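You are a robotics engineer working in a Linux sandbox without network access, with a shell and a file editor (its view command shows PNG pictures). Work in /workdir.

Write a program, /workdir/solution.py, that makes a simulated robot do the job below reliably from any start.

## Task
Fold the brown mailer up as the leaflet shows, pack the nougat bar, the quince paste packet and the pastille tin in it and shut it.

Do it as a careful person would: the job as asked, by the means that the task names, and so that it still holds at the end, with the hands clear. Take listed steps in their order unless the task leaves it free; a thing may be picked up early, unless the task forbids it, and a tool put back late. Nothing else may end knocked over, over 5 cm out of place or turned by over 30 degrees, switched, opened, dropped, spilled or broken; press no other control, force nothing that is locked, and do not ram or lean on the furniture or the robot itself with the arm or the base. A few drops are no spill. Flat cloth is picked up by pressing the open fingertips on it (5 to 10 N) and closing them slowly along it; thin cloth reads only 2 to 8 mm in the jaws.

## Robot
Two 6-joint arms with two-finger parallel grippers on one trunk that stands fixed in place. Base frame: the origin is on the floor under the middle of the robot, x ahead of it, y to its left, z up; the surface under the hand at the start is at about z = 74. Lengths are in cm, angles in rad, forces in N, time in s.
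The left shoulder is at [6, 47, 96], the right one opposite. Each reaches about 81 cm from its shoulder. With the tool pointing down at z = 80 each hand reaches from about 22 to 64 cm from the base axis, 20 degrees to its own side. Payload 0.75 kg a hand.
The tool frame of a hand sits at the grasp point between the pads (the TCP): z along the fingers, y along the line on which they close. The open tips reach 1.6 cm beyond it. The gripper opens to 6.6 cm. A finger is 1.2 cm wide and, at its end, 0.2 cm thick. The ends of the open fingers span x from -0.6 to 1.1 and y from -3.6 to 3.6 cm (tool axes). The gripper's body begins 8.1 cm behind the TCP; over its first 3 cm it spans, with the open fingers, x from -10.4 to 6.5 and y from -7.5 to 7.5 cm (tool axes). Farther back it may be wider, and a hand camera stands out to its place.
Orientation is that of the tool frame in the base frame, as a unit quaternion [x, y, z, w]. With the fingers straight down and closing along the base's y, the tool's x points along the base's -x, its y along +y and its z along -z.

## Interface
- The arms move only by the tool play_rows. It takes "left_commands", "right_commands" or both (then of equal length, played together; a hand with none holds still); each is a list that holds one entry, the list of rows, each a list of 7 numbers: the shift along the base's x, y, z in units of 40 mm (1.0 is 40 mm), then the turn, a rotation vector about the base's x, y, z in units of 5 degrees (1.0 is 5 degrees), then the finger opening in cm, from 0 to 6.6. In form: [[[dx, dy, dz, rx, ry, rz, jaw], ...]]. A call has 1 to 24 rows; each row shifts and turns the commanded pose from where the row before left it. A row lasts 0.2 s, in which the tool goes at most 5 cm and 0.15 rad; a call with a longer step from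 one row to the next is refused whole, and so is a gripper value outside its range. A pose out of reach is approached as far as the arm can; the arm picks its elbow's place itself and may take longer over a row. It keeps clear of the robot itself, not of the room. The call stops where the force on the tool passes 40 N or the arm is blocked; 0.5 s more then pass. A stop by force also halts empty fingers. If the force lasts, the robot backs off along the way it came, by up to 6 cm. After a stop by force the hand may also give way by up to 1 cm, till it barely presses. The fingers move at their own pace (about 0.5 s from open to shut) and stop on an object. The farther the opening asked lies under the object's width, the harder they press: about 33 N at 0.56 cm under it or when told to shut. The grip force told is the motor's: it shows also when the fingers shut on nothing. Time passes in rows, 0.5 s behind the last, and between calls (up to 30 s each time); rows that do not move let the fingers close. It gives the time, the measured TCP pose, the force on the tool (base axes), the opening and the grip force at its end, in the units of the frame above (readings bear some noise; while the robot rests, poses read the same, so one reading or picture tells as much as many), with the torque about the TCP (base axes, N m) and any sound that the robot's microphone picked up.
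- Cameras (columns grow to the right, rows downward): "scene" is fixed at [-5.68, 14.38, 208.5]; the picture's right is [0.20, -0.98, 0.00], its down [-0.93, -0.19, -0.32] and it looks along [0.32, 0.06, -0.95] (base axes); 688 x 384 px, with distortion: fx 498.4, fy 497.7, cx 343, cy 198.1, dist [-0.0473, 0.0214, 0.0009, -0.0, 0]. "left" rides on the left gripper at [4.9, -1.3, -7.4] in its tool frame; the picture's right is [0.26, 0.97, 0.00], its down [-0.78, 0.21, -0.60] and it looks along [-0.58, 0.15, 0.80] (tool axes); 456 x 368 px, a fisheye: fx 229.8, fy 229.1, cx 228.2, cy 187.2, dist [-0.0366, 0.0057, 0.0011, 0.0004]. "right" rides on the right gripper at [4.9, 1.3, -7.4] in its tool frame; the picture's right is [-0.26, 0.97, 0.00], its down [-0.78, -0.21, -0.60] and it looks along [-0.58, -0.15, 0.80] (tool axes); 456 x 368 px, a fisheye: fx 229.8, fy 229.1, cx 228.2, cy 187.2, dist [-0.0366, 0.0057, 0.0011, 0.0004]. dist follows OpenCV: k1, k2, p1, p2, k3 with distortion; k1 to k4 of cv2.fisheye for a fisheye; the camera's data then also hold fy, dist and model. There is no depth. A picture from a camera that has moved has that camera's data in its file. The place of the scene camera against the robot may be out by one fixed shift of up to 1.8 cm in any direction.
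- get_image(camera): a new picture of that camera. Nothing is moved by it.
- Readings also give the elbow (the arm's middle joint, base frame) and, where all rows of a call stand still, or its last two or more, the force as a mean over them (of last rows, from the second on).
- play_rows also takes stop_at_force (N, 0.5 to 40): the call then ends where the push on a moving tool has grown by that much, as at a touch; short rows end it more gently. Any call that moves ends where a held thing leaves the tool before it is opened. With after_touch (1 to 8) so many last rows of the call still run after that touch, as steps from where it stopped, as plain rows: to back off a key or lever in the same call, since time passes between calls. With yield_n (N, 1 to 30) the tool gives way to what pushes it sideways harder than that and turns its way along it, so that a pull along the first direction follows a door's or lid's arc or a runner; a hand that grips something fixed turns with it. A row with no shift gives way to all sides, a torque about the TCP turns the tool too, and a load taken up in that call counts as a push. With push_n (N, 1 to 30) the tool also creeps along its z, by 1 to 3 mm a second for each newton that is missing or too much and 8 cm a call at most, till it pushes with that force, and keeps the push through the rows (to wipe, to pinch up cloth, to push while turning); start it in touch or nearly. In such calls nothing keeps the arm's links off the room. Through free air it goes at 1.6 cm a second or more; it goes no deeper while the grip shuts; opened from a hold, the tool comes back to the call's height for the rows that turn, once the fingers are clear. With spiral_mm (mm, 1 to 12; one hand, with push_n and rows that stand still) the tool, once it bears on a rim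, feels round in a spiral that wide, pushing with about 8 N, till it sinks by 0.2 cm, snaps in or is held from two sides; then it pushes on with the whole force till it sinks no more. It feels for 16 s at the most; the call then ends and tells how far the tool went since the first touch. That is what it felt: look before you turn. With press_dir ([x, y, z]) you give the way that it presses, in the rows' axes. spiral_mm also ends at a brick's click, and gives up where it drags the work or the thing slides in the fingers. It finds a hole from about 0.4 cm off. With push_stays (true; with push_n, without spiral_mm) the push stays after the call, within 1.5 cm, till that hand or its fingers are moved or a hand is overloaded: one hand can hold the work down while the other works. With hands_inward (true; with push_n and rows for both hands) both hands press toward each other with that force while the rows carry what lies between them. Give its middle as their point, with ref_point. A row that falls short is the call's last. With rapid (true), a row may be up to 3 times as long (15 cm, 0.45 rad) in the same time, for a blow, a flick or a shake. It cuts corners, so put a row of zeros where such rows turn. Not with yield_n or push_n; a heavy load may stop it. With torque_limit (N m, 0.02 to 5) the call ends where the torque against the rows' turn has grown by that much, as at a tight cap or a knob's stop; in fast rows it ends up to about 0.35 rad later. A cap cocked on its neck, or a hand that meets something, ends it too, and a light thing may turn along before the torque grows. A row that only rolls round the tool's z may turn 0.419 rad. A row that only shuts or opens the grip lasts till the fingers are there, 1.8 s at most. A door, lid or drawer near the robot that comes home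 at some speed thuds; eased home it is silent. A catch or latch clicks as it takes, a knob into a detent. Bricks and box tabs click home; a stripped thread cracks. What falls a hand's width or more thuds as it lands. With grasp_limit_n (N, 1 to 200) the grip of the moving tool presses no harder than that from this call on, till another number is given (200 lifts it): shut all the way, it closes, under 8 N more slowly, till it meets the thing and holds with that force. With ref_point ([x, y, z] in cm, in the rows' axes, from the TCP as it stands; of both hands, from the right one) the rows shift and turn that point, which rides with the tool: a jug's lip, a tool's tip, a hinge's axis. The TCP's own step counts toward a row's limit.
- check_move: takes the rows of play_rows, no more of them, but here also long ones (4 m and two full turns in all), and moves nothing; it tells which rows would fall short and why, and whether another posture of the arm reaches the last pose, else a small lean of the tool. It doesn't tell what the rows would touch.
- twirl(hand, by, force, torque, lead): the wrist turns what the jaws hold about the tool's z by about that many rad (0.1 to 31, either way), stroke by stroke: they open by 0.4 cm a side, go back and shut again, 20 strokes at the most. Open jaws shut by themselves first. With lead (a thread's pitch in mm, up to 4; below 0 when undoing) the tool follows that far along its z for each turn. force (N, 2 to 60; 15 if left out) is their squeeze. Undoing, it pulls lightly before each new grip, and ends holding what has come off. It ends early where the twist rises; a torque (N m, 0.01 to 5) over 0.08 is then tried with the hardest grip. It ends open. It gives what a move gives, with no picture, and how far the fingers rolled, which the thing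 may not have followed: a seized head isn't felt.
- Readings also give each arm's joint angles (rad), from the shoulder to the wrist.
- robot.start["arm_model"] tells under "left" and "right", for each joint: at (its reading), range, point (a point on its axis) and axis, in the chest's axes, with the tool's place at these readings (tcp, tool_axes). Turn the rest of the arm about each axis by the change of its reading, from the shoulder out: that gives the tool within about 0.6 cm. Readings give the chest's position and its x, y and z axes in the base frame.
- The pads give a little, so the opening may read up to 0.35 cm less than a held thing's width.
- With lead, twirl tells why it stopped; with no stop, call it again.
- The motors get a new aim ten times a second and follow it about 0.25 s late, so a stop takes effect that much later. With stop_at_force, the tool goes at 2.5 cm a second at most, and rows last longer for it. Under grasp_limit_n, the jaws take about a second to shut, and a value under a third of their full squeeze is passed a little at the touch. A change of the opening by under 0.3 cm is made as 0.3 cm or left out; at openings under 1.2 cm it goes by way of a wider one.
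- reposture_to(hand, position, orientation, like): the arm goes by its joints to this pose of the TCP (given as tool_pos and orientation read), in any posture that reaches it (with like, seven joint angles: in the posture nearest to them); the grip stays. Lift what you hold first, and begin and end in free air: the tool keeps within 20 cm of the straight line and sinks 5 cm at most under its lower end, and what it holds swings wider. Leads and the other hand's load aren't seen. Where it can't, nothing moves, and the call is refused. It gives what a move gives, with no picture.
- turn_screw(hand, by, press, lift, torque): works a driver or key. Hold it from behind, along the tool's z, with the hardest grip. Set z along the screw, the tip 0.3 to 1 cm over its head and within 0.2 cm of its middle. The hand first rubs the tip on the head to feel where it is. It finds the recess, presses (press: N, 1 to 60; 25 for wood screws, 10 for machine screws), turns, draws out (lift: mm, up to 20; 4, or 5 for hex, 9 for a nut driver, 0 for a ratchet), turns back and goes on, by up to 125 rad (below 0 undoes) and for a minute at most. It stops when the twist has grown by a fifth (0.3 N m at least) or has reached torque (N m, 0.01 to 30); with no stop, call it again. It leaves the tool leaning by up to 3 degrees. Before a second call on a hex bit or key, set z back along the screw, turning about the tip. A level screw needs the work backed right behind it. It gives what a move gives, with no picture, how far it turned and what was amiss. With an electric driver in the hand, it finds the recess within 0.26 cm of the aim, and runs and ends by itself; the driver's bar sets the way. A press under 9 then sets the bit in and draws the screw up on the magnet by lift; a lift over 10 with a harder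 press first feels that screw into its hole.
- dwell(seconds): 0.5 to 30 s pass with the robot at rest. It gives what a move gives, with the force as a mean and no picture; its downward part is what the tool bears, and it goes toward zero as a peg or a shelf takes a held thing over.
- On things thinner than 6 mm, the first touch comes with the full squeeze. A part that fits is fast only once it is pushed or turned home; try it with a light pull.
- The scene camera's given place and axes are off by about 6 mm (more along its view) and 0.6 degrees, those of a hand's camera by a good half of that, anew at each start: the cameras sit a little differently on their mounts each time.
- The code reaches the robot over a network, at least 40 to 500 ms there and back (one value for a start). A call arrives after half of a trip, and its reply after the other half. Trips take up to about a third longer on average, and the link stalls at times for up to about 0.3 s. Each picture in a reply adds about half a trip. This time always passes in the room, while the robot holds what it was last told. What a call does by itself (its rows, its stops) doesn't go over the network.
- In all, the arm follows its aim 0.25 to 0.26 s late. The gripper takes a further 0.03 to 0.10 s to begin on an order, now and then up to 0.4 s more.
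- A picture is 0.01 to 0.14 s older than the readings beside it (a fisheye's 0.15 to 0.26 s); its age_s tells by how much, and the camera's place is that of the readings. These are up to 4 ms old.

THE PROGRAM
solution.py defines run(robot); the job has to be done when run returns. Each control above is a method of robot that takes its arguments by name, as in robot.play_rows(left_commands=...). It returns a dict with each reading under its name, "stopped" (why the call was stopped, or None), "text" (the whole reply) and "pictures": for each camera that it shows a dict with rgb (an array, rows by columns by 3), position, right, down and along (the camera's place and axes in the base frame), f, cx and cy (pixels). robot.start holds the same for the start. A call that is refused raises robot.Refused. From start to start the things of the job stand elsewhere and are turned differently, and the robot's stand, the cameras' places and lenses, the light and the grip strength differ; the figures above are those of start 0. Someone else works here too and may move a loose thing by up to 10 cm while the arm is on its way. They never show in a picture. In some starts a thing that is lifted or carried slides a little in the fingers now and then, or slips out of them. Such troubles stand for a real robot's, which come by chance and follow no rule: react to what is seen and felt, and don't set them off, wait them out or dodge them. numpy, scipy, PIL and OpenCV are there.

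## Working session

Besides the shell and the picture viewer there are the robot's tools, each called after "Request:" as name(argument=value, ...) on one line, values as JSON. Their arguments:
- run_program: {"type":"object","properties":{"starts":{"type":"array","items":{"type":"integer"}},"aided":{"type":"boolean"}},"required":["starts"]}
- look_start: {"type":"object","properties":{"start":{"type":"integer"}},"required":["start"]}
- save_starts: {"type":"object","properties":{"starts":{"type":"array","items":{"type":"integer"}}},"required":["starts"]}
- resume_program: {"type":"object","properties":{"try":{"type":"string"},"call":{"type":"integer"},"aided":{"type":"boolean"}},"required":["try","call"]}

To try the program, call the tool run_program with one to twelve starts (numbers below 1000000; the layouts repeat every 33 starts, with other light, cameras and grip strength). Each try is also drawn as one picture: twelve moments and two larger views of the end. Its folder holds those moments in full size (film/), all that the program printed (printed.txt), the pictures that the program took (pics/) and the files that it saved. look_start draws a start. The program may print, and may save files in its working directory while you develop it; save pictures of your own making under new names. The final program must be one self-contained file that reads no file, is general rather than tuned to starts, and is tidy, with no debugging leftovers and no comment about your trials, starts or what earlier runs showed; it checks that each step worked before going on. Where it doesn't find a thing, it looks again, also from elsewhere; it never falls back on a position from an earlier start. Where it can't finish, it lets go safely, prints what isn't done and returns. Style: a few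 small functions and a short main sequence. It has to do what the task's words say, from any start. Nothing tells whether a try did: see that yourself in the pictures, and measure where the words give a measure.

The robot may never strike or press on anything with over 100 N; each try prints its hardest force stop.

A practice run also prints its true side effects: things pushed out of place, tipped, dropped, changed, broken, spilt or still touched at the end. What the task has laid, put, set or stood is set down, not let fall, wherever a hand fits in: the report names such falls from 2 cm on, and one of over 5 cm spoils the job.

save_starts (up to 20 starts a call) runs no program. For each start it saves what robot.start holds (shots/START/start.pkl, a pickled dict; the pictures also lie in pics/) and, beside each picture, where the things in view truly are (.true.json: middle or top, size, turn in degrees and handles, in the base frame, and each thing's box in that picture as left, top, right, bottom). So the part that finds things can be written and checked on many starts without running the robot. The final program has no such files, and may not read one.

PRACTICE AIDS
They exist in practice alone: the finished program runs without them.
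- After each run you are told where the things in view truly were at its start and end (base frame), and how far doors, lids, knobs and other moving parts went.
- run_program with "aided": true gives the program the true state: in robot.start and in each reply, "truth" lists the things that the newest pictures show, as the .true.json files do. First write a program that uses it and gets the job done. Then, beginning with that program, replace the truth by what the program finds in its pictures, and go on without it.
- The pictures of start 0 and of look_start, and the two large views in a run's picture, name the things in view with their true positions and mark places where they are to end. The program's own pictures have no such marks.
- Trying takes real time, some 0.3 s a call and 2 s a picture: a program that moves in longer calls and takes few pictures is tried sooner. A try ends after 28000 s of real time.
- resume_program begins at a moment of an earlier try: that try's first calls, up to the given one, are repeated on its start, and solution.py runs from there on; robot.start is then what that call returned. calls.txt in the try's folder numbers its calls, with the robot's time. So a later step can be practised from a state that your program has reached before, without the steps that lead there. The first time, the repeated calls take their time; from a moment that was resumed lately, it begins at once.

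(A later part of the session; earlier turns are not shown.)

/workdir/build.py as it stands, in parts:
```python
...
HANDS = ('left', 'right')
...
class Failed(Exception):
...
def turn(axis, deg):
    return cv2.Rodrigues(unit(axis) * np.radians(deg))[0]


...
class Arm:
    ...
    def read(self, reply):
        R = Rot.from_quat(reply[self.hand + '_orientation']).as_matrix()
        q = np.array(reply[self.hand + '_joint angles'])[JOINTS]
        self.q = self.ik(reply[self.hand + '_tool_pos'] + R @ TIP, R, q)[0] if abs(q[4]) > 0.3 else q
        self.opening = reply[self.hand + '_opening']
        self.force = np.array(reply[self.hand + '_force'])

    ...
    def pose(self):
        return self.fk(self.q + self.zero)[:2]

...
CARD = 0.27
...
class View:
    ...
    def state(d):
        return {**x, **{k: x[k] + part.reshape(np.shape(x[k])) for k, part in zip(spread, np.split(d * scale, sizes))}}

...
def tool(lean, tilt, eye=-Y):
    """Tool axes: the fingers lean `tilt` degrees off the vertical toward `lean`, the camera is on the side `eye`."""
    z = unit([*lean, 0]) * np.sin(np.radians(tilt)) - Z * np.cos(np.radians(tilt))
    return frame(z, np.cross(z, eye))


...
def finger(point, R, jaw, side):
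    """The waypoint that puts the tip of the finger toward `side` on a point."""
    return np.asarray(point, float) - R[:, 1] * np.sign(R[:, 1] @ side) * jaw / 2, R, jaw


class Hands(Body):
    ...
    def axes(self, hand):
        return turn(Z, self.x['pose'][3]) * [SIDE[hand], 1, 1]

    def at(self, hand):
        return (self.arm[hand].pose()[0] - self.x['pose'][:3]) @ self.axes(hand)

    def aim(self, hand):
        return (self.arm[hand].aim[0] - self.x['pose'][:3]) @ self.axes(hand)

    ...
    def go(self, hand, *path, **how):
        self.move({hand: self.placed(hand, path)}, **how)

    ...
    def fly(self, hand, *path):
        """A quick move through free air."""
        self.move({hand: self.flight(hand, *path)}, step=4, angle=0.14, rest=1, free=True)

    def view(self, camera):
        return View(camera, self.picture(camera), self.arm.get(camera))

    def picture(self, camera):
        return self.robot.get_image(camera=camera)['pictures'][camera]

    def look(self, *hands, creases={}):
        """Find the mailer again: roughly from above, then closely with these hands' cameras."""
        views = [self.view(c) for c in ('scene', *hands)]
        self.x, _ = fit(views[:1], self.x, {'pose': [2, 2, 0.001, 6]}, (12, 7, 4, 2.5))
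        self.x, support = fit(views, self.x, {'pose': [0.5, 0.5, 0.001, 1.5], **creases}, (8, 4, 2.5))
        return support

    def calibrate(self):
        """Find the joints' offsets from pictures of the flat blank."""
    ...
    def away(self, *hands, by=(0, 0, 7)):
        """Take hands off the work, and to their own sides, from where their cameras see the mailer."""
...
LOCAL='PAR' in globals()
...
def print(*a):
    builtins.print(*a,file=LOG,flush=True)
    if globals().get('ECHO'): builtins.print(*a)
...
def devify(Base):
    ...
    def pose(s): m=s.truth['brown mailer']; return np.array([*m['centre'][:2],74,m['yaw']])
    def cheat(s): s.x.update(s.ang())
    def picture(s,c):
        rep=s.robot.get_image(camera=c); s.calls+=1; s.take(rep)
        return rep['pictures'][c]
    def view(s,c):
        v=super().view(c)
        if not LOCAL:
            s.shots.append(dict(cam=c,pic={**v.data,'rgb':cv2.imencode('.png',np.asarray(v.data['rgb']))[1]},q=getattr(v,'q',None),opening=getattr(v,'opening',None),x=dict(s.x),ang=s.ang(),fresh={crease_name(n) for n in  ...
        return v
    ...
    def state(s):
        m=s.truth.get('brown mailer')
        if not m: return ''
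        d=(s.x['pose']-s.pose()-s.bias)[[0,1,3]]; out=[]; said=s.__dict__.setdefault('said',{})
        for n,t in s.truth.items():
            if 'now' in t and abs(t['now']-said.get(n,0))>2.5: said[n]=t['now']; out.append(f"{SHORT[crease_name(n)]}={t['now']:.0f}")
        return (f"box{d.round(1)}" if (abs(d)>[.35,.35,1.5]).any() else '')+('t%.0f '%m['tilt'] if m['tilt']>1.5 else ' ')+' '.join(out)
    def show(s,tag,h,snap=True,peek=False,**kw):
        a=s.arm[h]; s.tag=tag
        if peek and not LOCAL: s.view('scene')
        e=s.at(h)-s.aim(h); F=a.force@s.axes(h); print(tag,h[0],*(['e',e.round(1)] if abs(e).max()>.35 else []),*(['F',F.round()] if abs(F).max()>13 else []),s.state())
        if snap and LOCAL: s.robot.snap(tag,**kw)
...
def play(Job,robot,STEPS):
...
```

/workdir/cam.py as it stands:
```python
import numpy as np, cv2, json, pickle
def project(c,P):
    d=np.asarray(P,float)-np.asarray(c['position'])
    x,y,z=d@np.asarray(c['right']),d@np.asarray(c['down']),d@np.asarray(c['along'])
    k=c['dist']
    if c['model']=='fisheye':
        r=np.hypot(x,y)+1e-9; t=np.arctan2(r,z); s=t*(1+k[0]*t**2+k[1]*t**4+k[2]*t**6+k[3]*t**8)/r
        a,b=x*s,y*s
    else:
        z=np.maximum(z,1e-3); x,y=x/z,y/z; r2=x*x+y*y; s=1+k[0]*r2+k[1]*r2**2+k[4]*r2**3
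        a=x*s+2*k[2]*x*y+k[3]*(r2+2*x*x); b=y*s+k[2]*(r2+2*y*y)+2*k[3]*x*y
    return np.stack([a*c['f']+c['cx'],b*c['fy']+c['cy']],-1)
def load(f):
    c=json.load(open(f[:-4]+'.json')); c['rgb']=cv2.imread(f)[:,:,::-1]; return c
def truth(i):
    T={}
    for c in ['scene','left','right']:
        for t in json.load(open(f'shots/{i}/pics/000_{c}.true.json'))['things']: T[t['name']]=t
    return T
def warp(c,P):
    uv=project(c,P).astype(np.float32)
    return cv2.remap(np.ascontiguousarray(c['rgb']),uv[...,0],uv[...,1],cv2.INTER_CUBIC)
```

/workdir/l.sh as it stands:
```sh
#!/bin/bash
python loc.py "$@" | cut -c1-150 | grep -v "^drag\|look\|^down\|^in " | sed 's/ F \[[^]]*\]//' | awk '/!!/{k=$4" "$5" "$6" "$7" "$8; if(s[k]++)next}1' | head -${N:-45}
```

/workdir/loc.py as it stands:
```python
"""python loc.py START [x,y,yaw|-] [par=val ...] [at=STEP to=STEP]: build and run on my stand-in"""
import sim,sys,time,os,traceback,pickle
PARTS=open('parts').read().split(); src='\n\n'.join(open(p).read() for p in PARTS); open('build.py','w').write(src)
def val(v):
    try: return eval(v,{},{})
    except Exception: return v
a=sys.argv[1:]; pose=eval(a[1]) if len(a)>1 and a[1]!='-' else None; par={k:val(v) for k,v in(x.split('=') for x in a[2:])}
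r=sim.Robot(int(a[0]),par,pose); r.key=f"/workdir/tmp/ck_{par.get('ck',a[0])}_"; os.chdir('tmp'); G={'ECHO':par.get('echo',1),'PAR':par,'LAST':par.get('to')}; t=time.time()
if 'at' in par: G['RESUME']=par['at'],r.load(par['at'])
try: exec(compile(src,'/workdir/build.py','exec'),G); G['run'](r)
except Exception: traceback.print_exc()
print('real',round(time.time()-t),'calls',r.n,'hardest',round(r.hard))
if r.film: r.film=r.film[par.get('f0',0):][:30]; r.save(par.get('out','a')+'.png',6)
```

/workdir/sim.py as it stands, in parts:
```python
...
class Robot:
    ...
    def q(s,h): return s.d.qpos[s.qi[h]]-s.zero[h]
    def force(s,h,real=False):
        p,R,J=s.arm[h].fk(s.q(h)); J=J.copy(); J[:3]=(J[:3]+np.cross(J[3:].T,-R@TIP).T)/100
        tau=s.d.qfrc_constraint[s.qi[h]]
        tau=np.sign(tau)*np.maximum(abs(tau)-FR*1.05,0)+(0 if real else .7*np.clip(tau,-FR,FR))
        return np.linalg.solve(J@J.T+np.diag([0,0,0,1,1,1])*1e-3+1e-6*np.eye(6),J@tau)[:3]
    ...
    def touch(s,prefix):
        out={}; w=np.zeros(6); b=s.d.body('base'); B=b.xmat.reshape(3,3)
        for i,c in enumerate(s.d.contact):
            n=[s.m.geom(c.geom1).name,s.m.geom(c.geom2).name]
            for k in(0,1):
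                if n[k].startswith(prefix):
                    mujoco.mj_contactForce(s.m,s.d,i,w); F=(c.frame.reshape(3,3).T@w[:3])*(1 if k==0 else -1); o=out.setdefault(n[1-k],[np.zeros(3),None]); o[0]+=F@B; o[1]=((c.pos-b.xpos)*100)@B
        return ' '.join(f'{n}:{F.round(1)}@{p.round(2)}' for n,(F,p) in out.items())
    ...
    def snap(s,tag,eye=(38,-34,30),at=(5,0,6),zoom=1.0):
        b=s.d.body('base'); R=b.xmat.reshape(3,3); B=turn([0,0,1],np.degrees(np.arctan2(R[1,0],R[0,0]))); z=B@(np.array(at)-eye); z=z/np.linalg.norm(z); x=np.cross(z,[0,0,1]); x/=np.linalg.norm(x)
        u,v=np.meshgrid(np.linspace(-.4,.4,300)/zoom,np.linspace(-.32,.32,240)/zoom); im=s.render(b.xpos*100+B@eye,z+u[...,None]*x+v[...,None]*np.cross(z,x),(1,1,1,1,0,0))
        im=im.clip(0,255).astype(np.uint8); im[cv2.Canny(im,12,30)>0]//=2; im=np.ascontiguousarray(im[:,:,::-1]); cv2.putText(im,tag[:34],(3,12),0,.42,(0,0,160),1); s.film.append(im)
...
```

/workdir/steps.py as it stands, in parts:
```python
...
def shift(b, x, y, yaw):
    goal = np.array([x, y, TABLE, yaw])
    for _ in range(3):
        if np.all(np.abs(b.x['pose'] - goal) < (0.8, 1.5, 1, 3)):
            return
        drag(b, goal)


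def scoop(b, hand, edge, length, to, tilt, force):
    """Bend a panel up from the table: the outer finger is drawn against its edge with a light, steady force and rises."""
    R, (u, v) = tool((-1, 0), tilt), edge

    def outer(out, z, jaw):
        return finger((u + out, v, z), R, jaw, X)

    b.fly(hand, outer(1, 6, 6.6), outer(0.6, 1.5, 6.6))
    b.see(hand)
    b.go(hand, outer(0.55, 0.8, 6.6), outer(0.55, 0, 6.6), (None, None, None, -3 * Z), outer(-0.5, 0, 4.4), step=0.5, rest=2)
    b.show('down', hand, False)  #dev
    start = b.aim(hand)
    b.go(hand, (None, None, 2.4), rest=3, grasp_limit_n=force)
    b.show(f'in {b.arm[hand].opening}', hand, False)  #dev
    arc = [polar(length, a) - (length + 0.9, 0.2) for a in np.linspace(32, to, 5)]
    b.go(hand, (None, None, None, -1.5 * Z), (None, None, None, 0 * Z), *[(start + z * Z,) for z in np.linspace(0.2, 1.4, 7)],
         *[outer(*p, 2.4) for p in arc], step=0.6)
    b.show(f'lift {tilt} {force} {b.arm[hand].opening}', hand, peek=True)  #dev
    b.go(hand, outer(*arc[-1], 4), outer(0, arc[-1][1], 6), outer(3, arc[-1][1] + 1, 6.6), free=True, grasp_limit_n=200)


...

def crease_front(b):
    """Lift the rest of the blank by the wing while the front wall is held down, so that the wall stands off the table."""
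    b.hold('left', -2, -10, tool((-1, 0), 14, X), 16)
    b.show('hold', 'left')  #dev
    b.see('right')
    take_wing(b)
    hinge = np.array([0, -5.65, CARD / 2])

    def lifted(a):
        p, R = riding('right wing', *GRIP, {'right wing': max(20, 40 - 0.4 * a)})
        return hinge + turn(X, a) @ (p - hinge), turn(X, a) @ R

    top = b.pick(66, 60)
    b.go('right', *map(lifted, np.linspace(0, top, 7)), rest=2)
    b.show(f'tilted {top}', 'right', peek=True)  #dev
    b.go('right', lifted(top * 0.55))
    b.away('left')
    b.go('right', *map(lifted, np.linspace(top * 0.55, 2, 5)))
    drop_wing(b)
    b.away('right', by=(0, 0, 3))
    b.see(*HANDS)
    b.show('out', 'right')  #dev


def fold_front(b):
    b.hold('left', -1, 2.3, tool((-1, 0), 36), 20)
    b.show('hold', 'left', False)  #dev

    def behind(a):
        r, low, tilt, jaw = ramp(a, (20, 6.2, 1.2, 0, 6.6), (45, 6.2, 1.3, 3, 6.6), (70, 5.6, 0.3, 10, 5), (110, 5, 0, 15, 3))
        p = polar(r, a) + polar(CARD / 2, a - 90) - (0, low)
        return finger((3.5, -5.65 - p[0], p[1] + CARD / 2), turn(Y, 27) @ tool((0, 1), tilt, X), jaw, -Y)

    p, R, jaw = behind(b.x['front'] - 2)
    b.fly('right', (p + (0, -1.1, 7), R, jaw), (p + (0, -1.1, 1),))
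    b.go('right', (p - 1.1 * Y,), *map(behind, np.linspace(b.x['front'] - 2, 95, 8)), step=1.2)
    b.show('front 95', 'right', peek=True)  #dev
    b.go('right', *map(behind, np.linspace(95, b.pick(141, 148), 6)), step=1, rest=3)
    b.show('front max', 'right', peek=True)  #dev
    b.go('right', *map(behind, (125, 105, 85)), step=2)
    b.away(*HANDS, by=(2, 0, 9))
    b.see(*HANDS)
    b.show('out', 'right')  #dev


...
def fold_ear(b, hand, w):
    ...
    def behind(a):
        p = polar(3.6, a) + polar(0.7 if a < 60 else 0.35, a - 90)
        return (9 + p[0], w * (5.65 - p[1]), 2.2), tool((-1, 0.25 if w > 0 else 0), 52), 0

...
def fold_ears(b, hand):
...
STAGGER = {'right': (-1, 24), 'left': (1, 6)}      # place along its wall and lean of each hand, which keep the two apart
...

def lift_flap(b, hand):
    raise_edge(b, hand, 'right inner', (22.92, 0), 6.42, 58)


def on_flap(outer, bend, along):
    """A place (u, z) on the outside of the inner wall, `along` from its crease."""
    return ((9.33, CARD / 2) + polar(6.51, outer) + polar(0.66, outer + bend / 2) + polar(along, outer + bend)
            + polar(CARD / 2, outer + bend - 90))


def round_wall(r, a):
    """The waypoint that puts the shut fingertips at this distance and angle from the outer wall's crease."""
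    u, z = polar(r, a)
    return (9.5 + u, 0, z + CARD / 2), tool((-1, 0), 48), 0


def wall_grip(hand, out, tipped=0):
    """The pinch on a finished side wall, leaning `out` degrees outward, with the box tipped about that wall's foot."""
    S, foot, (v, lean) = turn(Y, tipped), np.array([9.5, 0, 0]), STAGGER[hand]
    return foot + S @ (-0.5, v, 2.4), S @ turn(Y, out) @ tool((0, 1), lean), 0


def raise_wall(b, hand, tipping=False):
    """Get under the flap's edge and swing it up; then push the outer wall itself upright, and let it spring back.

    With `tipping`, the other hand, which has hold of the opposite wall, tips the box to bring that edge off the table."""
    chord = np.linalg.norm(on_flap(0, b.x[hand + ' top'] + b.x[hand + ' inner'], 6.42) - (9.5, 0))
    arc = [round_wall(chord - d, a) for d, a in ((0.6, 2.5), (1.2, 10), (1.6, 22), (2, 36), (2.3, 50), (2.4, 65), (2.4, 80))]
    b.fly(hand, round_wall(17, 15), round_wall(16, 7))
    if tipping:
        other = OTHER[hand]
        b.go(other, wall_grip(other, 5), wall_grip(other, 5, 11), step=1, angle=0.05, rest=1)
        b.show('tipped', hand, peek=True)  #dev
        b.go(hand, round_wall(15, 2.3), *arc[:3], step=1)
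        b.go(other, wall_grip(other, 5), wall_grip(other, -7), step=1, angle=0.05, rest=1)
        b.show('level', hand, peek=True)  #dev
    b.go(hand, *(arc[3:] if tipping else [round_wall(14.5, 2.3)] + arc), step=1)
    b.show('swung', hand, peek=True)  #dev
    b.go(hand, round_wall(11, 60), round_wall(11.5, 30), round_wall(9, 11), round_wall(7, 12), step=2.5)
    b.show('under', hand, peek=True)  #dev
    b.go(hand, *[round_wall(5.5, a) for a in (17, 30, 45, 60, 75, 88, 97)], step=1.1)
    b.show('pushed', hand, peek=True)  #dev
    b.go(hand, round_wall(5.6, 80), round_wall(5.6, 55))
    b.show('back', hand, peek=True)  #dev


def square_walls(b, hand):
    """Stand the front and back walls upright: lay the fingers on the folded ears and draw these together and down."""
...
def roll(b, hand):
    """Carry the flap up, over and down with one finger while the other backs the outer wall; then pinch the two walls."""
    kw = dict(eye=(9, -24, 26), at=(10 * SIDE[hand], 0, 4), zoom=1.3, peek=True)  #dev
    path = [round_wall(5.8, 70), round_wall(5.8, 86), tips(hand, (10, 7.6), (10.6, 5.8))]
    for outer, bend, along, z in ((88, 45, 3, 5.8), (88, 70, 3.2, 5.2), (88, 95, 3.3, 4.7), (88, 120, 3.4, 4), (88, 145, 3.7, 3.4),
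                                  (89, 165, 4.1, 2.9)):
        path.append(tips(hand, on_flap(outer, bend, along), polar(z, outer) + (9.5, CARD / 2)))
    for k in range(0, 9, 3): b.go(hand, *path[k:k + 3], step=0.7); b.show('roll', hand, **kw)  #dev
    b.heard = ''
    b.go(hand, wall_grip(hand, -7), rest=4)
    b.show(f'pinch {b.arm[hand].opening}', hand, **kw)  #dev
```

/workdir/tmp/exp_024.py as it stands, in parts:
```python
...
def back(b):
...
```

View /workdir/start0/pics/000_scene.png

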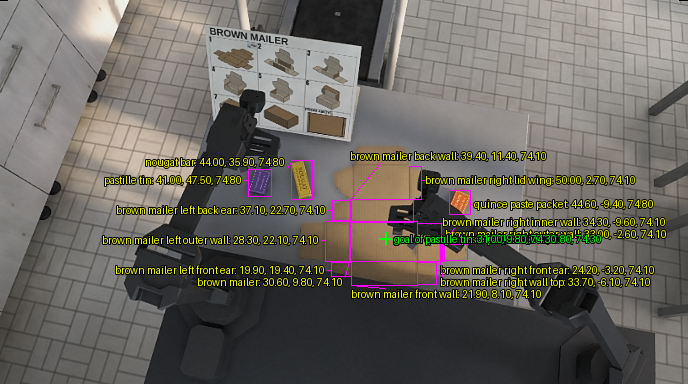

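```bash
cd /workdir; grep -v "^  a[-0-9]" runs/027_start26/log.txt | cut -c1-150 | head -90; grep -A14 "bridge front" runs/027_start*/log.txt | grep -v look | cut -c6-140 | grep -v "a-\|a0\|a1\|a3" | head -80
```

```text
== place 0 0
calib [-0.09 -0.71 -0.   -1.01] [-0.53 -0.47  1.08 -1.4   1.66  2.44]
dragged l box[-0.8 -1.3  2. ] 
  look 623 [-0.07  0.08  0.7 ]
== t1 20 30
bridge right wing 30 7 4 12
  look 343 [-0.06 -0.01  0.68]
  touch jaw 6.6 out 0.27 along 0.15 z 0.04 tilt -5.1 F [17. -9. 12.] ANG 0.0 [32.4, 2.0] -98
  shut jaw 6.17 out 0.13 along 0.13 z 0.01 tilt -1.9 F [11. -4. 19.] ANG 0.0 [32.5, 2.0] -98
  top jaw 6.01 out -0.11 along 0.07 z 0.92 tilt 6.7 F [10. -2. 14.] ANG 9.4 [32.5, 2.0] -98
  back jaw 6.03 out 0.00 along 0.07 z 0.24 tilt -0.2 F [-10.   9.   6.] ANG 1.9 [32.5, 2.0] -98
  look 371 [-0.19 -0.07  0.69]
  off jaw 6.6 out 1.10 along -0.09 z 7.21 tilt -7.2 F [-12.   7.  -5.] ANG 1.3 [32.5, 2.1] -98
bridge right wing 30 7 3 10
  look 351 [-0.17 -0.07  0.72]
  touch jaw 6.6 out 0.11 along 0.14 z 0.07 tilt -5.2 F [15. -8. 10.] ANG 1.3 [32.5, 2.1] -98
  shut jaw 6.07 out -0.02 along 0.15 z 0.03 tilt -2.1 F [ 9. -2. 11.] ANG 1.3 [32.5, 2.0] -98
  top jaw 5.74 out -0.18 along 0.06 z 0.96 tilt 7.1 F [13. -6. 13.] ANG 10.7 [32.5, 2.0] -98
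  back jaw 5.51 out -0.18 along 0.13 z 0.26 tilt 0.3 F [-6.  6.  7.] ANG 3.5 [32.5, 2.1] -97
  look 368 [-0.13 -0.09  0.38]
  off jaw 6.58 out 1.42 along -0.13 z 7.48 tilt -7.3 F [-11.   7.  -4.] ANG 1.0 [32.4, 2.3] -97
bridge right wing 30 7 6 14
  look 341 [-0.1  -0.09  0.38]
  touch jaw 6.6 out -0.16 along 0.32 z 0.07 tilt -5.5 F [13. -7.  9.] ANG 0.9 [32.4, 2.3] -97
  shut jaw 5.95 out -0.26 along 0.31 z 0.02 tilt -2.2 F [ 2.  2. 15.] ANG 0.6 [32.4, 2.3] -97
  top jaw 5.76 out -0.41 along 0.24 z 0.91 tilt 6.5 F [ 7. -2. 14.] ANG 9.6 [32.4, 2.4] -97
  back jaw 5.71 out -0.25 along 0.11 z 0.22 tilt -0.2 F [-11.   9.   5.] ANG 2.5 [32.4, 2.5] -97
  look 360 [-0.15 -0.05  0.73]
  off jaw 6.6 out 1.45 along 0.10 z 7.47 tilt -7.4 F [-11.   7.  -4.] ANG 1.2 [32.4, 2.6] -97
bridge right wing 15 7 8 14
  look 334 [-0.12 -0.02  0.69]
  touch jaw 6.6 out 0.60 along 0.00 z 0.03 tilt -4.6 F [ 19. -12.  14.] ANG 1.2 [32.4, 2.6] -97
  shut jaw 6.0 out 0.22 along -0.04 z 0.01 tilt -2.1 F [13. -6. 20.] ANG 1.2 [32.4, 2.6] -97
  top jaw 5.69 out -0.11 along -0.03 z 0.97 tilt 7.0 F [11. -4. 18.] ANG 11.0 [32.4, 2.6] -97
  back jaw 5.71 out -0.04 along -0.06 z 0.30 tilt 0.4 F [-11.  11.  11.] ANG 3.8 [32.4, 2.6] -97
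  look 355 [-0.12 -0.07  0.04]
  off jaw 6.54 out 1.50 along -0.45 z 7.14 tilt -6.6 F [-12.  10.  -4.] ANG 0.9 [32.4, 2.8] -96
== t2 80 86
bridge right wing 36 33 4 13
  look 360 [-0.12 -0.08 -0.02]
  touch jaw 6.6 out 0.37 along 0.05 z 0.05 tilt -4.6 F [ 15. -11.  14.] ANG 0.9 [32.4, 2.8] -96
  shut jaw 6.31 out 0.24 along 0.05 z -0.01 tilt -1.8 F [10. -4. 19.] ANG 0.9 [32.5, 2.7] -97
  top jaw 5.82 out -1.34 along 0.07 z 3.39 tilt 32.1 F [12. -4. 18.] ANG 37.4 [32.5, 2.7] -97
  look 362 [-0.19 -0.06  0.59]
  off jaw 6.6 out 1.13 along -0.08 z 7.12 tilt -6.6 F [-11.   6.  -5.] ANG 13.7 [32.5, 2.7] -97
== t3 92 101
bridge right inner 0 12 5 12
  look 398 [-0.19  0.01  0.5 ]
  touch jaw 6.6 out 0.14 along -0.01 z 0.07 tilt -5.1 F [19. -6. 15.] ANG -0.0 [32.5, 2.7] -97
  shut jaw 6.2 out -0.11 along -0.04 z 0.07 tilt -2.4 F [13. -4. 18.] ANG 0.2 [32.5, 2.7] -97
  top jaw 6.16 out -0.38 along 0.10 z 1.67 tilt 12.2 F [14. -5. 19.] ANG 14.5 [32.4, 2.8] -96
  back jaw 6.19 out -0.15 along 0.05 z 0.37 tilt 0.2 F [-5.  5.  7.] ANG 2.8 [32.4, 2.8] -96
  look 408 [-0.17  0.03  0.62]
  off jaw 6.59 out 1.19 along -0.06 z 7.82 tilt -7.9 F [-8.  6. -3.] ANG 1.1 [32.5, 3.0] -97
bridge right inner 15 12 7 12
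  look 374 [-0.17  0.03  0.6 ]
  touch jaw 6.6 out 0.48 along 0.17 z 0.06 tilt -4.6 F [ 23. -10.  20.] ANG 1.1 [32.5, 3.0] -97
  shut jaw 6.07 out -0.11 along 0.16 z 0.07 tilt -2.1 F [14. -4. 20.] ANG 0.3 [32.5, 3.1] -97
  top jaw 5.98 out -0.42 along 0.15 z 1.60 tilt 11.9 F [13. -3. 17.] ANG 13.7 [32.5, 3.1] -97
  back jaw 6.0 out -0.16 along 0.16 z 0.33 tilt 0.2 F [-4.  4.  5.] ANG 2.6 [32.5, 3.1] -97
  look 400 [-0.14 -0.01  0.35]
  off jaw 6.58 out 1.33 along 0.03 z 7.87 tilt -7.8 F [-10.   3.  -3.] ANG 0.9 [32.7, 3.5] -97
bridge right inner 15 38 4 11
  look 362 [-0.14 -0.    0.28]
  touch jaw 6.6 out 0.28 along 0.19 z 0.06 tilt -4.2 F [21. -8. 20.] ANG 0.9 [32.7, 3.5] -97
  shut jaw 6.13 out -0.19 along 0.19 z 0.05 tilt -2.1 F [16. -4. 20.] ANG 0.5 [32.7, 3.6] -97
  top jaw 6.01 out -1.91 along 0.35 z 4.15 tilt 38.0 F [15. -4. 20.] ANG 40.2 [32.8, 3.7] -97
  look 404 [-0.06  0.02  0.16]
  off jaw 6.6 out 1.13 along 0.11 z 7.91 tilt -7.3 F [-9.  3. -4.] ANG 15.7 [32.8, 3.8] -97
== t4 138 148
dragged l F [ 10. -13.  18.] box[ 0.7 -0.4  2. ] Ri=16 Rw=14
  look 617 [-0.12 -0.07  0.32]
bridge front 30 12 5 12
  look 430 [-0.19 -0.07  0.58]
  touch jaw 6.6 out 0.09 along 0.23 z 0.05 tilt -5.6 F [ 10. -11.  11.] ANG 0.0 [38.6, 1.1] -93
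  shut jaw 6.16 out -0.33 along 0.23 z 0.01 tilt -2.5 F [ 4. -6. 13.] ANG 0.0 [38.9, 1.1] -93
  top jaw 5.18 out -1.30 along 0.01 z 1.31 tilt 11.2 F [ 3. -3. 11.] ANG 0.0 [38.8, 1.0] -92
  back jaw 5.2 out -1.07 along -0.14 z 0.29 tilt -0.3 F [-8.  7.  1.] ANG -0.0 [38.8, 0.9] -92
  look 467 [-0.09 -0.1   0.19]
  off jaw 6.6 out 0.90 along 0.59 z 7.77 tilt -7.7 F [-9.  6. -5.] ANG -0.0 [38.6, 0.9] -92
bridge front 30 38 5 11
  look 426 [-0.11 -0.    0.27]
  touch jaw 6.6 out 0.15 along 0.21 z 0.09 tilt -5.7 F [ 7. -7.  7.] ANG -0.0 [38.6, 0.9] -92
  shut jaw 6.1 out 0.01 along 0.25 z 0.09 tilt -2.6 F [ 4. -7. 13.] ANG 0.0 [38.7, 0.9] -92
  top jaw 5.17 out -1.91 along 0.23 z 3.51 tilt 37.1 F [ 4. -6. 12.] ANG 0.0 [38.7, 0.9] -92
  look 468 [-0.09 -0.14  0.48]
  off jaw 6.58 out 1.11 along 0.32 z 7.83 tilt -8.0 F [-9.  5. -4.] ANG 0.0 [38.7, 0.9] -92
== last 180 196
time 196.0
027_start26/log.txt:bridge front 30 12 5 12
027_start26/log.txt-  touch jaw 6.6 out 0.09 along 0.23 z 0.05 tilt -5.6 F [ 10. -11.  11.] ANG 0.0 [38.6, 1.1] -93
027_start26/log.txt-  shut jaw 6.16 out -0.33 along 0.23 z 0.01 tilt -2.5 F [ 4. -6. 13.] ANG 0.0 [38.9, 1.1] -93
027_start26/log.txt-  a6 jaw 6.03 out -0.47 along -0.04 z 0.89 tilt 5.3 F [ 5. -6. 13.] ANG 7.1 [38.9, 1.1] -92
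027_start26/log.txt-  top jaw 5.18 out -1.30 along 0.01 z 1.31 tilt 11.2 F [ 3. -3. 11.] ANG 0.0 [38.8, 1.0] -92
027_start26/log.txt-  back jaw 5.2 out -1.07 along -0.14 z 0.29 tilt -0.3 F [-8.  7.  1.] ANG -0.0 [38.8, 0.9] -92
027_start26/log.txt-  off jaw 6.6 out 0.90 along 0.59 z 7.77 tilt -7.7 F [-9.  6. -5.] ANG -0.0 [38.6, 0.9] -92
027_start26/log.txt:bridge front 30 38 5 11
027_start26/log.txt-  touch jaw 6.6 out 0.15 along 0.21 z 0.09 tilt -5.7 F [ 7. -7.  7.] ANG -0.0 [38.6, 0.9] -92
027_start26/log.txt-  shut jaw 6.1 out 0.01 along 0.25 z 0.09 tilt -2.6 F [ 4. -7. 13.] ANG 0.0 [38.7, 0.9] -92
027_start26/log.txt-  top jaw 5.17 out -1.91 along 0.23 z 3.51 tilt 37.1 F [ 4. -6. 12.] ANG 0.0 [38.7, 0.9] -92
027_start26/log.txt-  off jaw 6.58 out 1.11 along 0.32 z 7.83 tilt -8.0 F [-9.  5. -4.] ANG 0.0 [38.7, 0.9] -92
027_start26/log.txt-== last 180 196
027_start26/log.txt-time 196.0

027_start39/log.txt:bridge front 30 12 5 12
027_start39/log.txt-  touch jaw 6.6 out -0.24 along 0.11 z 0.12 tilt -5.9 F [  9. -10.   9.] ANG -0.0 [38.8, 0.4] -91
027_start39/log.txt-  shut jaw 6.11 out -0.35 along 0.02 z 0.07 tilt -2.5 F [ 3. -7. 13.] ANG 0.0 [38.8, 0.4] -91
027_start39/log.txt-  a6 jaw 6.04 out -0.48 along -0.16 z 0.92 tilt 5.3 F [ 8. -8. 17.] ANG 6.5 [38.8, 0.4] -91
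027_start39/log.txt-  top jaw 5.42 out -1.17 along -0.10 z 1.39 tilt 11.0 F [ 6. -6. 13.] ANG 0.0 [38.7, 0.4] -91
027_start39/log.txt-  back jaw 5.15 out -1.16 along -0.16 z 0.38 tilt -0.0 F [-8.  8.  3.] ANG -0.0 [38.7, 0.3] -91
027_start39/log.txt-  off jaw 6.6 out 0.76 along 0.27 z 8.01 tilt -8.0 F [-11.   7.  -4.] ANG -0.0 [38.4, 0.3] -91
027_start39/log.txt:bridge front 30 38 8 11
027_start39/log.txt-  touch jaw 6.6 out 0.51 along 0.03 z 0.12 tilt -5.2 F [ 15. -14.  19.] ANG -0.0 [38.4, 0.3] -91
027_start39/log.txt-  shut jaw 6.17 out 0.25 along 0.03 z 0.09 tilt -2.1 F [  7. -10.  19.] ANG 0.0 [38.3, 0.3] -91
027_start39/log.txt-  top jaw 4.99 out -2.23 along 0.02 z 3.38 tilt 37.5 F [ 5. -9. 15.] ANG 0.1 [38.3, 0.3] -92
027_start39/log.txt-  off jaw 6.57 out -0.39 along -0.07 z 7.50 tilt -7.5 F [-11.   6.  -6.] ANG 0.8 [37.4, -0.6] -95
027_start39/log.txt-== last 193 238
027_start39/log.txt-time 238.1

027_start59/log.txt:bridge front 30 12 5 12
027_start59/log.txt-  touch jaw 6.59 out 0.20 along 0.27 z 0.21 tilt -5.2 F [ 12. -11.  13.] ANG 0.0 [38.4, 0.7] -93
027_start59/log.txt-  shut jaw 6.38 out -0.05 along 0.14 z 0.13 tilt -2.4 F [ 5. -8. 16.] ANG 0.0 [38.4, 0.7] -92
027_start59/log.txt-  a6 jaw 6.34 out -0.12 along 0.06 z 0.99 tilt 5.2 F [ 3. -6. 13.] ANG 7.6 [38.4, 0.7] -92
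027_start59/log.txt-  top jaw 6.33 out -0.24 along 0.03 z 1.66 tilt 11.2 F [ 6. -8. 17.] ANG 12.9 [38.4, 0.7] -92
027_start59/log.txt-  back jaw 5.21 out -0.95 along -0.10 z 0.42 tilt -0.1 F [-8.  6.  3.] ANG -0.0 [38.3, 0.6] -92
027_start59/log.txt-  off jaw 6.59 out 1.08 along 0.29 z 7.80 tilt -7.1 F [-8.  7. -5.] ANG 0.0 [38.5, 0.7] -92
027_start59/log.txt:bridge front 30 38 8 11
027_start59/log.txt-  touch jaw 6.59 out 0.34 along 0.09 z 0.14 tilt -5.2 F [ 10. -12.  12.] ANG 0.0 [38.5, 0.7] -92
027_start59/log.txt-  shut jaw 6.1 out 0.07 along 0.07 z 0.15 tilt -2.5 F [ 6. -9. 17.] ANG 0.0 [38.5, 0.7] -92
027_start59/log.txt-  top jaw 5.31 out -1.99 along 0.11 z 3.65 tilt 37.1 F [ 2. -6. 15.] ANG 0.0 [38.4, 0.7] -92
027_start59/log.txt-  off jaw 6.59 out 0.98 along -0.04 z 7.75 tilt -7.5 F [-9.  6. -5.] ANG 0.1 [38.4, 0.6] -92
027_start59/log.txt-== last 187 200
027_start59/log.txt-time 200.5

027_start6/log.txt:bridge front 30 12 5 12
027_start6/log.txt-  touch jaw 6.59 out -0.43 along 0.32 z 0.14 tilt -6.0 F [ 7. -8.  7.] ANG -0.0 [38.7, 0.7] -91
027_start6/log.txt-  shut jaw 6.1 out -0.60 along 0.34 z 0.19 tilt -2.4 F [ 7. -7. 13.] ANG 0.0 [38.7, 0.7] -91
027_start6/log.txt-  a6 jaw 5.78 out -0.64 along 0.21 z 0.96 tilt 5.3 F [ 5. -8. 11.] ANG 6.7 [38.7, 0.7] -91
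027_start6/log.txt-  top jaw 5.3 out -1.16 along 0.21 z 1.45 tilt 11.4 F [ 5. -6. 11.] ANG 0.0 [38.7, 0.6] -91
027_start6/log.txt-  back jaw 5.31 out -0.96 along 0.15 z 0.39 tilt -0.1 F [-8.  6.  1.] ANG -0.0 [38.6, 0.6] -91
027_start6/log.txt-  off jaw 6.59 out 0.75 along 0.56 z 8.09 tilt -7.9 F [-11.   7.  -5.] ANG -0.0 [38.5, 0.6] -91
027_start6/log.txt:bridge front 30 38 5 11
027_start6/log.txt-  touch jaw 6.59 out 0.73 along -0.06 z 0.12 tilt -5.3 F [ 22. -17.  24.] ANG -0.0 [38.5, 0.6] -91
027_start6/log.txt-  shut jaw 6.22 out 0.62 along -0.04 z 0.15 tilt -2.2 F [ 16. -14.  27.] ANG 0.0 [38.4, 0.6] -91
027_start6/log.txt-  top jaw 5.25 out -1.71 along 0.10 z 3.58 tilt 37.3 F [  7. -10.  16.] ANG 0.0 [38.5, 0.7] -91
027_start6/log.txt-  off jaw 6.59 out 1.10 along -0.10 z 7.42 tilt -7.7 F [-10.   7.  -5.] ANG 0.0 [38.5, 0.6] -91
027_start6/log.txt-== last 186 222
027_start6/log.txt-time 222.3

027_start92/log.txt:bridge front 30 12 5 12
027_start92/log.txt-  touch jaw 6.6 out 0.26 along 0.17 z 0.10 tilt -5.4 F [  9. -11.  12.] ANG 0.0 [38.5, 0.9] -92
027_start92/log.txt-  shut jaw 6.18 out -0.01 along 0.14 z 0.10 tilt -2.7 F [ 2. -6. 15.] ANG 0.0 [38.5, 0.9] -92
027_start92/log.txt-  a6 jaw 6.14 out -0.15 along -0.04 z 0.92 tilt 5.3 F [ 5. -8. 14.] ANG 7.7 [38.5, 0.9] -91
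027_start92/log.txt-  top jaw 5.22 out -1.05 along -0.06 z 1.37 tilt 11.3 F [ 3. -6. 13.] ANG 0.0 [38.4, 0.8] -92
027_start92/log.txt-  back jaw 5.29 out -0.76 along -0.18 z 0.37 tilt -0.3 F [-8.  6.  3.] ANG -0.0 [38.4, 0.7] -91
027_start92/log.txt-  off jaw 6.59 out 1.10 along 0.39 z 7.82 tilt -7.8 F [-8.  6. -5.] ANG 0.0 [38.5, 0.7] -91
027_start92/log.txt:bridge front 30 38 8 11
027_start92/log.txt-  touch jaw 6.6 out 0.58 along 0.26 z 0.17 tilt -5.3 F [ 14. -13.  19.] ANG 0.0 [38.5, 0.7] -91
027_start92/log.txt-  shut jaw 6.06 out 0.24 along 0.22 z 0.09 tilt -2.7 F [ 8. -9. 21.] ANG 0.0 [38.5, 0.7] -91
027_start92/log.txt-  top jaw 5.08 out -1.94 along 0.29 z 3.41 tilt 37.2 F [ 3. -7. 13.] ANG 0.0 [38.5, 0.7] -91
027_start92/log.txt-  off jaw 6.6 out 1.18 along 0.19 z 7.53 tilt -7.8 F [-8.  6. -5.] ANG 0.0 [38.5, 0.7] -91
027_start92/log.txt-== last 180 200
027_start92/log.txt-time 199.5
```

```bash
cd /workdir; cp steps.py old/steps_ctx11.py; cp exp.py old/exp_bridge.py; python - <<'E'
s=open('steps.py').read()
a=s.index('def scoop('); b=s.index('GRIP = ')
new='''def lift_edge(b, hand, edge, out, lean, top, squeeze=4, press=14, inward=0):
    """Crease a flat panel: one fingertip presses at the crease, the other nips the free edge, and the hand rolls up."""
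    out = np.array([*out, 0.0])
    edge, axis = np.array([*edge, 0.55 * np.sin(np.radians(lean))]), np.cross(out, Z)
    along = axis * np.sign(axis @ (-1, 1, 0))
    R = tool(along[:2], lean, -along)

    def outer(d, z, a):
        return finger(edge + d * out + z * Z, turn(axis, a) @ R, 6.6, out)

    b.fly(hand, outer(1, 6, -8), outer(0.7, 1.5, -8))
    b.see(hand)
    b.go(hand, outer(0.7, 0.8, -8), outer(0.7, 0, -7), (None, None, None, -2 * Z), outer(-1, 0, -6), step=0.5, grasp_limit_n=squeeze)
    b.log('touch', hand, edge, out)  #dev
    edge += out * min(0, (b.at(hand) - outer(0, 0, -6)[0]) @ out)
    b.go(hand, (*outer(-0.3, 0, -3), -press * Z - inward * out), (None, None, 6.2), angle=0.03, rest=2)
    b.log('shut', hand, edge, out)  #dev
    b.go(hand, *[(*finger(edge - 6.6 * out + CARD * Z, turn(axis, a) @ R, 6.3, -out)[:2], 4) for a in (0, 1.5, 3, 6, top)], angle=0.05)
    b.log('top', hand, edge, out, True)  #dev
    held, p = b.arm[hand].opening > 5.2, b.aim(hand)
    b.go(hand, (None, None, 6.6, 0 * Z), (p + 0.5 * out + Z,), (p + 1.5 * out + 5 * Z,), outer(1, 8, -8), free=True, grasp_limit_n=200)
    b.see(hand)
    b.show(f'off {held}', hand)  #dev


def crease(b, name, *how, tries=((4, 14), (6, 17), (5, 14))):
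    for forces in tries:
        print('  crease', name, forces)  #dev
        lift_edge(b, *how, *forces)
        if b.x[name] > 9:
            return
    raise Failed(f'the {name} panel could not be lifted')


def place(b):
    b.calibrate()
    b.bias = b.x['pose'] - b.pose(); b.seed = int(abs(b.bias[3]) * 1e4); print('calib', b.bias, np.degrees(b.x['left joints']), np.degrees(b.x['right joints']))  #dev
    shift(b, 32.5, 0, -97)


def crease_sides(b):
    crease(b, 'left inner', 'left', (22.92, 0), (1, 0), 15, 44)
    b.away('left')
    crease(b, 'right inner', 'right', (22.92, 0), (1, 0), 15, 44)
    crease(b, 'right wing', 'right', (13.9, 18.8), (1, 0), 38, 38)


def crease_front(b):
    shift(b, 37.5, 1, -93)
    b.away('left')
    crease(b, 'front', 'right', (6, -12.1), (0, -1), 30, 46,
           tries=b.order((8, 19, 0), (6, 18, 4), (11, 22, 0), (8, 20, 4), (5, 16, 6)))


'''
s=s[:a]+new+s[b:]
a=s.index('def crease_front(b):\n    """Lift the rest'); b=s.index('def fold_front')
s=s[:a]+s[b:]
a=s.index('def lift_flap'); b=s.index('def on_flap')
s=s[:a]+s[b:]
a=s.index('def wall_grip'); b=s.index("    b.show('swung'")
s=s[:a]+'''def wall_grip(hand):
    """The pinch on a finished side wall."""
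    v, lean = STAGGER[hand]
    return (9, v, 2.4), turn(Y, -7) @ tool((0, 1), lean), 0


def raise_wall(b, hand):
    """Get under the flap's edge and swing it up; then push the outer wall itself upright, and let it spring back."""
    chord = np.linalg.norm(on_flap(0, b.x[hand + ' top'] + b.x[hand + ' inner'], 6.42) - (9.5, 0))
    arc = [round_wall(chord - d, a) for d, a in ((0.6, 2.5), (1.2, 10), (1.6, 22), (2, 36), (2.3, 50), (2.4, 65), (2.4, 80))]
    b.fly(hand, round_wall(17, 15), round_wall(16, 7))
    b.go(hand, round_wall(14.5, 2.3), *arc, step=1)
'''+s[b:]
s=s.replace('wall_grip(hand, -7)','wall_grip(hand)')
open('steps.py','w').write(s)
E
cat > exp.py <<'E'
class Job(devify(Hands)):
    bias=np.zeros(4); seed=0
    def see(s,*cams):
        if not LOCAL: s.picture('scene')
        s.cheat(); n=s.look(*cams); d=s.x['pose']-s.pose()-s.bias; print('  look',n,d[[0,1,3]])
        if np.abs(d[:2]).max()>.6 or abs(d[3])>2.5: s.x['pose']=s.pose()+s.bias; print('  LOST')
    def order(s,*V): i=PAR.get('var',0) if LOCAL else s.seed; return [V[(i+j)%len(V)] for j in range(len(V))]
    def pick(s,*V): return s.order(*V)[0]
    def log(s,tag,hand,edge,out,snap=False):
        a=s.arm[hand]; R=s.axes(hand).T@a.pose()[1]; y=R[:,1]*np.sign(R[:,1]@out); o=s.at(hand)+y*a.opening/2-edge
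        print('  ',tag,'jaw',a.opening,'out %.2f z %.2f'%(o@out,o[2]),'F',(a.force@s.axes(hand)).round(),s.state())
        if snap and LOCAL: s.robot.snap(tag)
class Start(Job):
    def __init__(s,robot): super().__init__(robot); s.x['pose']=s.pose()
def release(b,h): b.go(h,(None,None,4),rest=2); b.show('open',h,peek=True); b.away(h); b.view(h); b.view('scene'); b.show('out',h)
def lears(b): fold_ears(b,'left'); b.away(*HANDS,by=(2,0,8))
def lflap(b): b.away('left',by=(1,0,9)); b.see('left'); b.show('free','right',peek=True)
STEPS=[('place',place),('sides',crease_sides),('crease',crease_front),('front',fold_front),('back',fold_back),('lears',lears),('rears',lambda b:fold_ears(b,'right')),
 ('rwall',lambda b:raise_wall(b,'right')),('square',lambda b:(b.away('left',by=(1,0,10)),square_walls(b,'left'))),('rroll',lambda b:roll(b,'right')),('lflap',lflap),('lwall',lambda b:raise_wall(b,'left')),('lroll',lambda b:roll(b,'left')),('free',lambda b:[release(b,h) for h in HANDS])]
def run(robot): play(Start,robot,STEPS)
E
N=140 ./l.sh 6 -
```

```text
== place 0 0
calib [0.04 0.31 0.   0.34] [ 0.05  0.09 -0.2  -0.02  1.3   1.  ] [ 0.46  0.99 -0.84  0.21  0.57 -0.81]
== sides 16 24
  crease left inner (4, 14)
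   touch jaw 6.66 out -0.28 z 0.05 box[ 0.   0.4 -0.4] 
   shut jaw 6.28 out 0.01 z 0.04 box[ 0.   0.4 -0.5] 
   top jaw 6.19 out -2.08 z 4.66 box[ 0.   0.5 -0.5] Li=44
off True l  Li=28
  crease right inner (4, 14)
   touch jaw 6.66 out 0.11 z -0.08  
   shut jaw 6.23 out 0.00 z -0.08  
   top jaw 6.19 out -2.00 z 4.48  Ri=45
off True r  Ri=28
  crease right wing (4, 14)
   touch jaw 6.63 out -0.47 z -0.11  
   shut jaw 6.24 out -0.00 z -0.12  
   !! call 42: force in row 15
FAILED a move was stopped: force in row 15
failed r box[ 0.2 -0.4 -1. ] Rw=22
time 72.5
real 28 calls 42 hardest 41
```

```bash
cd /workdir; sed -i "s| \| sed 's/ F \\\\\[\[^\]\]\*\\\\\]//'||" l.sh; cat l.sh; N=140 ./l.sh 6 - at=sides to=sides | tail -12
```

```text
#!/bin/bash
python loc.py "$@" | cut -c1-150 | grep -v "^drag\|look\|^down\|^in " | awk '/!!/{k=$4" "$5" "$6" "$7" "$8; if(s[k]++)next}1' | head -${N:-45}
   touch jaw 6.66 out 0.11 z -0.08 F [18. -4. 14.]  
   shut jaw 6.23 out 0.00 z -0.08 F [16. -5. 23.]  
   top jaw 6.19 out -2.00 z 4.48 F [18. -5. 20.]  Ri=45
off True r  Ri=28
  crease right wing (4, 14)
   touch jaw 6.63 out -0.47 z -0.11 F [16. -8. 10.]  
   shut jaw 6.24 out -0.01 z -0.12 F [ 20. -11.  22.] box[ 0.2 -0.4 -0.9] 
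   !! call 26: force in row 15
FAILED a move was stopped: force in row 15
failed r F [-13.   7.  -2.] box[ 0.2 -0.4 -1.1] Rw=22
time 72.5
real 12 calls 26 hardest 41
```

```bash
cd /workdir; python - <<'E'
s=open('steps.py').read()
s=s.replace("squeeze=4, press=14, inward=0","squeeze, press, inward=0")
s=s.replace("outer(-1, 0, -6)","outer(-0.9, 0, -6)")
s=s.replace("""-press * Z - inward * out), (None, None, 6.2), angle=0.03, rest=2)""","""-9 * Z), (None, None, 6.2), angle=0.03, rest=2)""")
s=s.replace("""    b.go(hand, *[(*finger(edge - 6.6 * out + CARD * Z, turn(axis, a) @ R, 6.3, -out)[:2], 4) for a in (0, 1.5, 3, 6, top)], angle=0.05)
""","""    push = -np.clip(9 + press - b.arm[hand].force[2], 4, 24) * Z - inward * out
    b.go(hand, (None, None, None, push), *[(*finger(edge - 6.6 * out + CARD * Z, turn(axis, a) @ R, 6.3, -out)[:2], 4)
                                           for a in (0, 1.5, 3, 6, top)], angle=0.05)
""")
s=s.replace("tries=((4, 14), (6, 17), (5, 14))","tries=((4, 18), (6, 21), (5, 18))")
s=s.replace("""        lift_edge(b, *how, *forces)
""","""        try:
            lift_edge(b, *how, *forces)
        except Failed as why:
            print(why)
            b.go(how[0], (None, None, 6.6, 0 * Z), (b.at(how[0]) + 7 * Z,), free=True, grasp_limit_n=200)
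            b.see(how[0])
""")
s=s.replace("(8, 19, 0), (6, 18, 4), (11, 22, 0), (8, 20, 4), (5, 16, 6)","(8, 23, 0), (6, 22, 4), (11, 26, 0), (8, 24, 4), (5, 20, 6)")
open('steps.py','w').write(s)
E
N=140 ./l.sh 6 - at=sides | tail -n +7
```

```text
  crease right inner (4, 18)
   touch jaw 6.66 out 0.16 z -0.08 F [17. -4. 14.]  
   shut jaw 6.23 out -0.02 z -0.08 F [14. -4. 18.]  
   top jaw 6.14 out -2.03 z 4.51 F [17. -5. 15.]  Ri=43
off True r  Ri=28
  crease right wing (4, 18)
   touch jaw 6.63 out -0.37 z -0.11 F [15. -8. 10.]  
   shut jaw 6.23 out -0.01 z -0.12 F [ 18. -10.  17.]  
   !! call 26: force in row 18
a move was stopped: force in row 18
== crease 45 75
  crease front (8, 23, 0)
   !! call 38: near right rail / platform 2
   !! call 38: near right finger1 / platform 0
   touch jaw 6.62 out -0.55 z -0.08 F [ 10. -10.   8.] box[-0.6  0.  -0.5] 
   shut jaw 6.23 out 0.01 z -0.09 F [ 11. -12.  16.] box[-0.6  0.  -0.5] 
   top jaw 5.98 out -2.34 z 4.55 F [ 14. -15.  23.] box[-0.6  0.  -0.5] F=46
off True r  F=29
== front 62 107
hold l F [-0.  3. 23.]  
front 95 r  F=92
   !! call 51: near left finger-1 / right finger-1 2
front max r  F=139
out r  F=76
== back 73 128
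hold l F [ 5. -1. 29.]  
under r F [ 14. -24.   7.]  Rw=33
pinch r  B=4 lid=-4 Rw=36
back max r e [0.  0.4 1.2] F [  6. -12.  16.]  B=136 lid=-63 Rw=-14
out r  B=68 lid=-39 Rw=-4
== lears 91 166
hold r F [ 2.  0. 24.]  
   !! call 79: left rail touches left inner
   !! call 79: force in row 13
FAILED a move was stopped: force in row 13
failed r  B=74 Lbe=64
time 177.9
real 40 calls 79 hardest 48
```

```bash
cd /workdir; sed -i 's/tool((-1, 0.25 if w > 0 else 0), 52), 0/tool((-1, 0.25 if w > 0 else 0), 44), 0/' steps.py; N=140 ./l.sh 6 - at=lears; cat > /tmp/tr.py <<'E'
import sim,numpy as np
def tr(s):
    if s.n==26: print(s.force('right').round(),s.force('right',True).round(),s.q('right').round(2),s.touch('right'))
sim.Robot.trace=staticmethod(tr)
import sys; sys.argv=['loc.py','6','-','at=sides','to=sides','echo=0','out=b']
exec(open('loc.py').read())
E
PYTHONPATH=. python /tmp/tr.py | cut -c1-200
```

```text
== lears 91 166
hold r F [ 2.  0. 24.]  
ear l  B=72 Lbe=137
ear l  F=80 B=68 Lfe=139 Lbe=75
out l  F=76 Lfe=76
== rears 103 194
hold l F [ 4. -3. 26.]  Lfe=71
ear r  B=73 Rbe=136
ear r  F=81 B=68 Rfe=137 Rbe=75
out r  F=76 Rfe=75
== rwall 113 217
swung r  Ro=56 Rt=17 Ri=37
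under r  Ro=34 Rt=10 Ri=28
pushed r  F=71 B=65 Ro=94 Rfe=100 Rbe=98
back r  Ro=57 Rfe=75 Rbe=75
== square 118 231
on ears l F [ 3. -4. 17.]  
squared 0 l F [ 10. -10.  24.]  F=93 B=93 Rfe=89 Lfe=93 Rbe=88 Lbe=109
== rroll 126 248
roll r t2 Ro=82 Lo=3 Lfe=97 Lbe=113
roll r  Ro=91 Rt=46 Ri=40
roll r e [-0.1  0.6  0.9] F [17. -4. 11.]  Rt=70 Ri=91
TEXT [' a click']
pinch 0.89 r e [0.  0.6 1.3] F [20. -7. 16.]  Rt=81 Ri=100
== lflap 130 258
free r e [-0.5  0.5  1. ] F [16. -6. 11.]  B=89 lid=-35 Lfe=76 Lbe=75
== lwall 135 267
swung l  F=87 B=86 lid=-33 Lo=24 Lt=21 Li=27
under l  Lo=2 Lt=9 Li=14
   !! call 48: left rail touches left inner
pushed l  Lo=19 Lt=14 Li=18
back l box[ 0.4  0.1 -0.6] Lo=14 Lbe=63
== lroll 140 284
roll l  Lo=5 Lt=17 Li=23
roll l box[ 0.4  0.1 -0.7] Lo=18
   !! call 52: near left rail / right rail 2
roll l F [ 14. -10.   5.] box[ 0.4  0.1 -0.7] 
pinch 0 l F [ 14. -10.   5.] box[ 0.4  0.1 -0.7] B=83
== free 144 293
open l box[ 0.4  0.1 -0.6] F=84 Lo=14 Lbe=51
out l box[ 0.4  0.1 -0.7] Lo=20 Lbe=62
open r e [-0.4  0.3  0.4] box[ 0.4  0.1 -0.7] Ri=96
out r box[ 0.4  0.1 -0.7] 
== last 154 305
time 305.1
real 41 calls 63 hardest 30Traceback (most recent call last):
  File "/tmp/tr.py", line 1, in <module>
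    import sim,numpy as np
  File "/workdir/sim.py", line 3, in <module>
    import pickle,sys,copy,time,numpy as np,mujoco,cv2
ModuleNotFoundError: No module named 'cv2'
```

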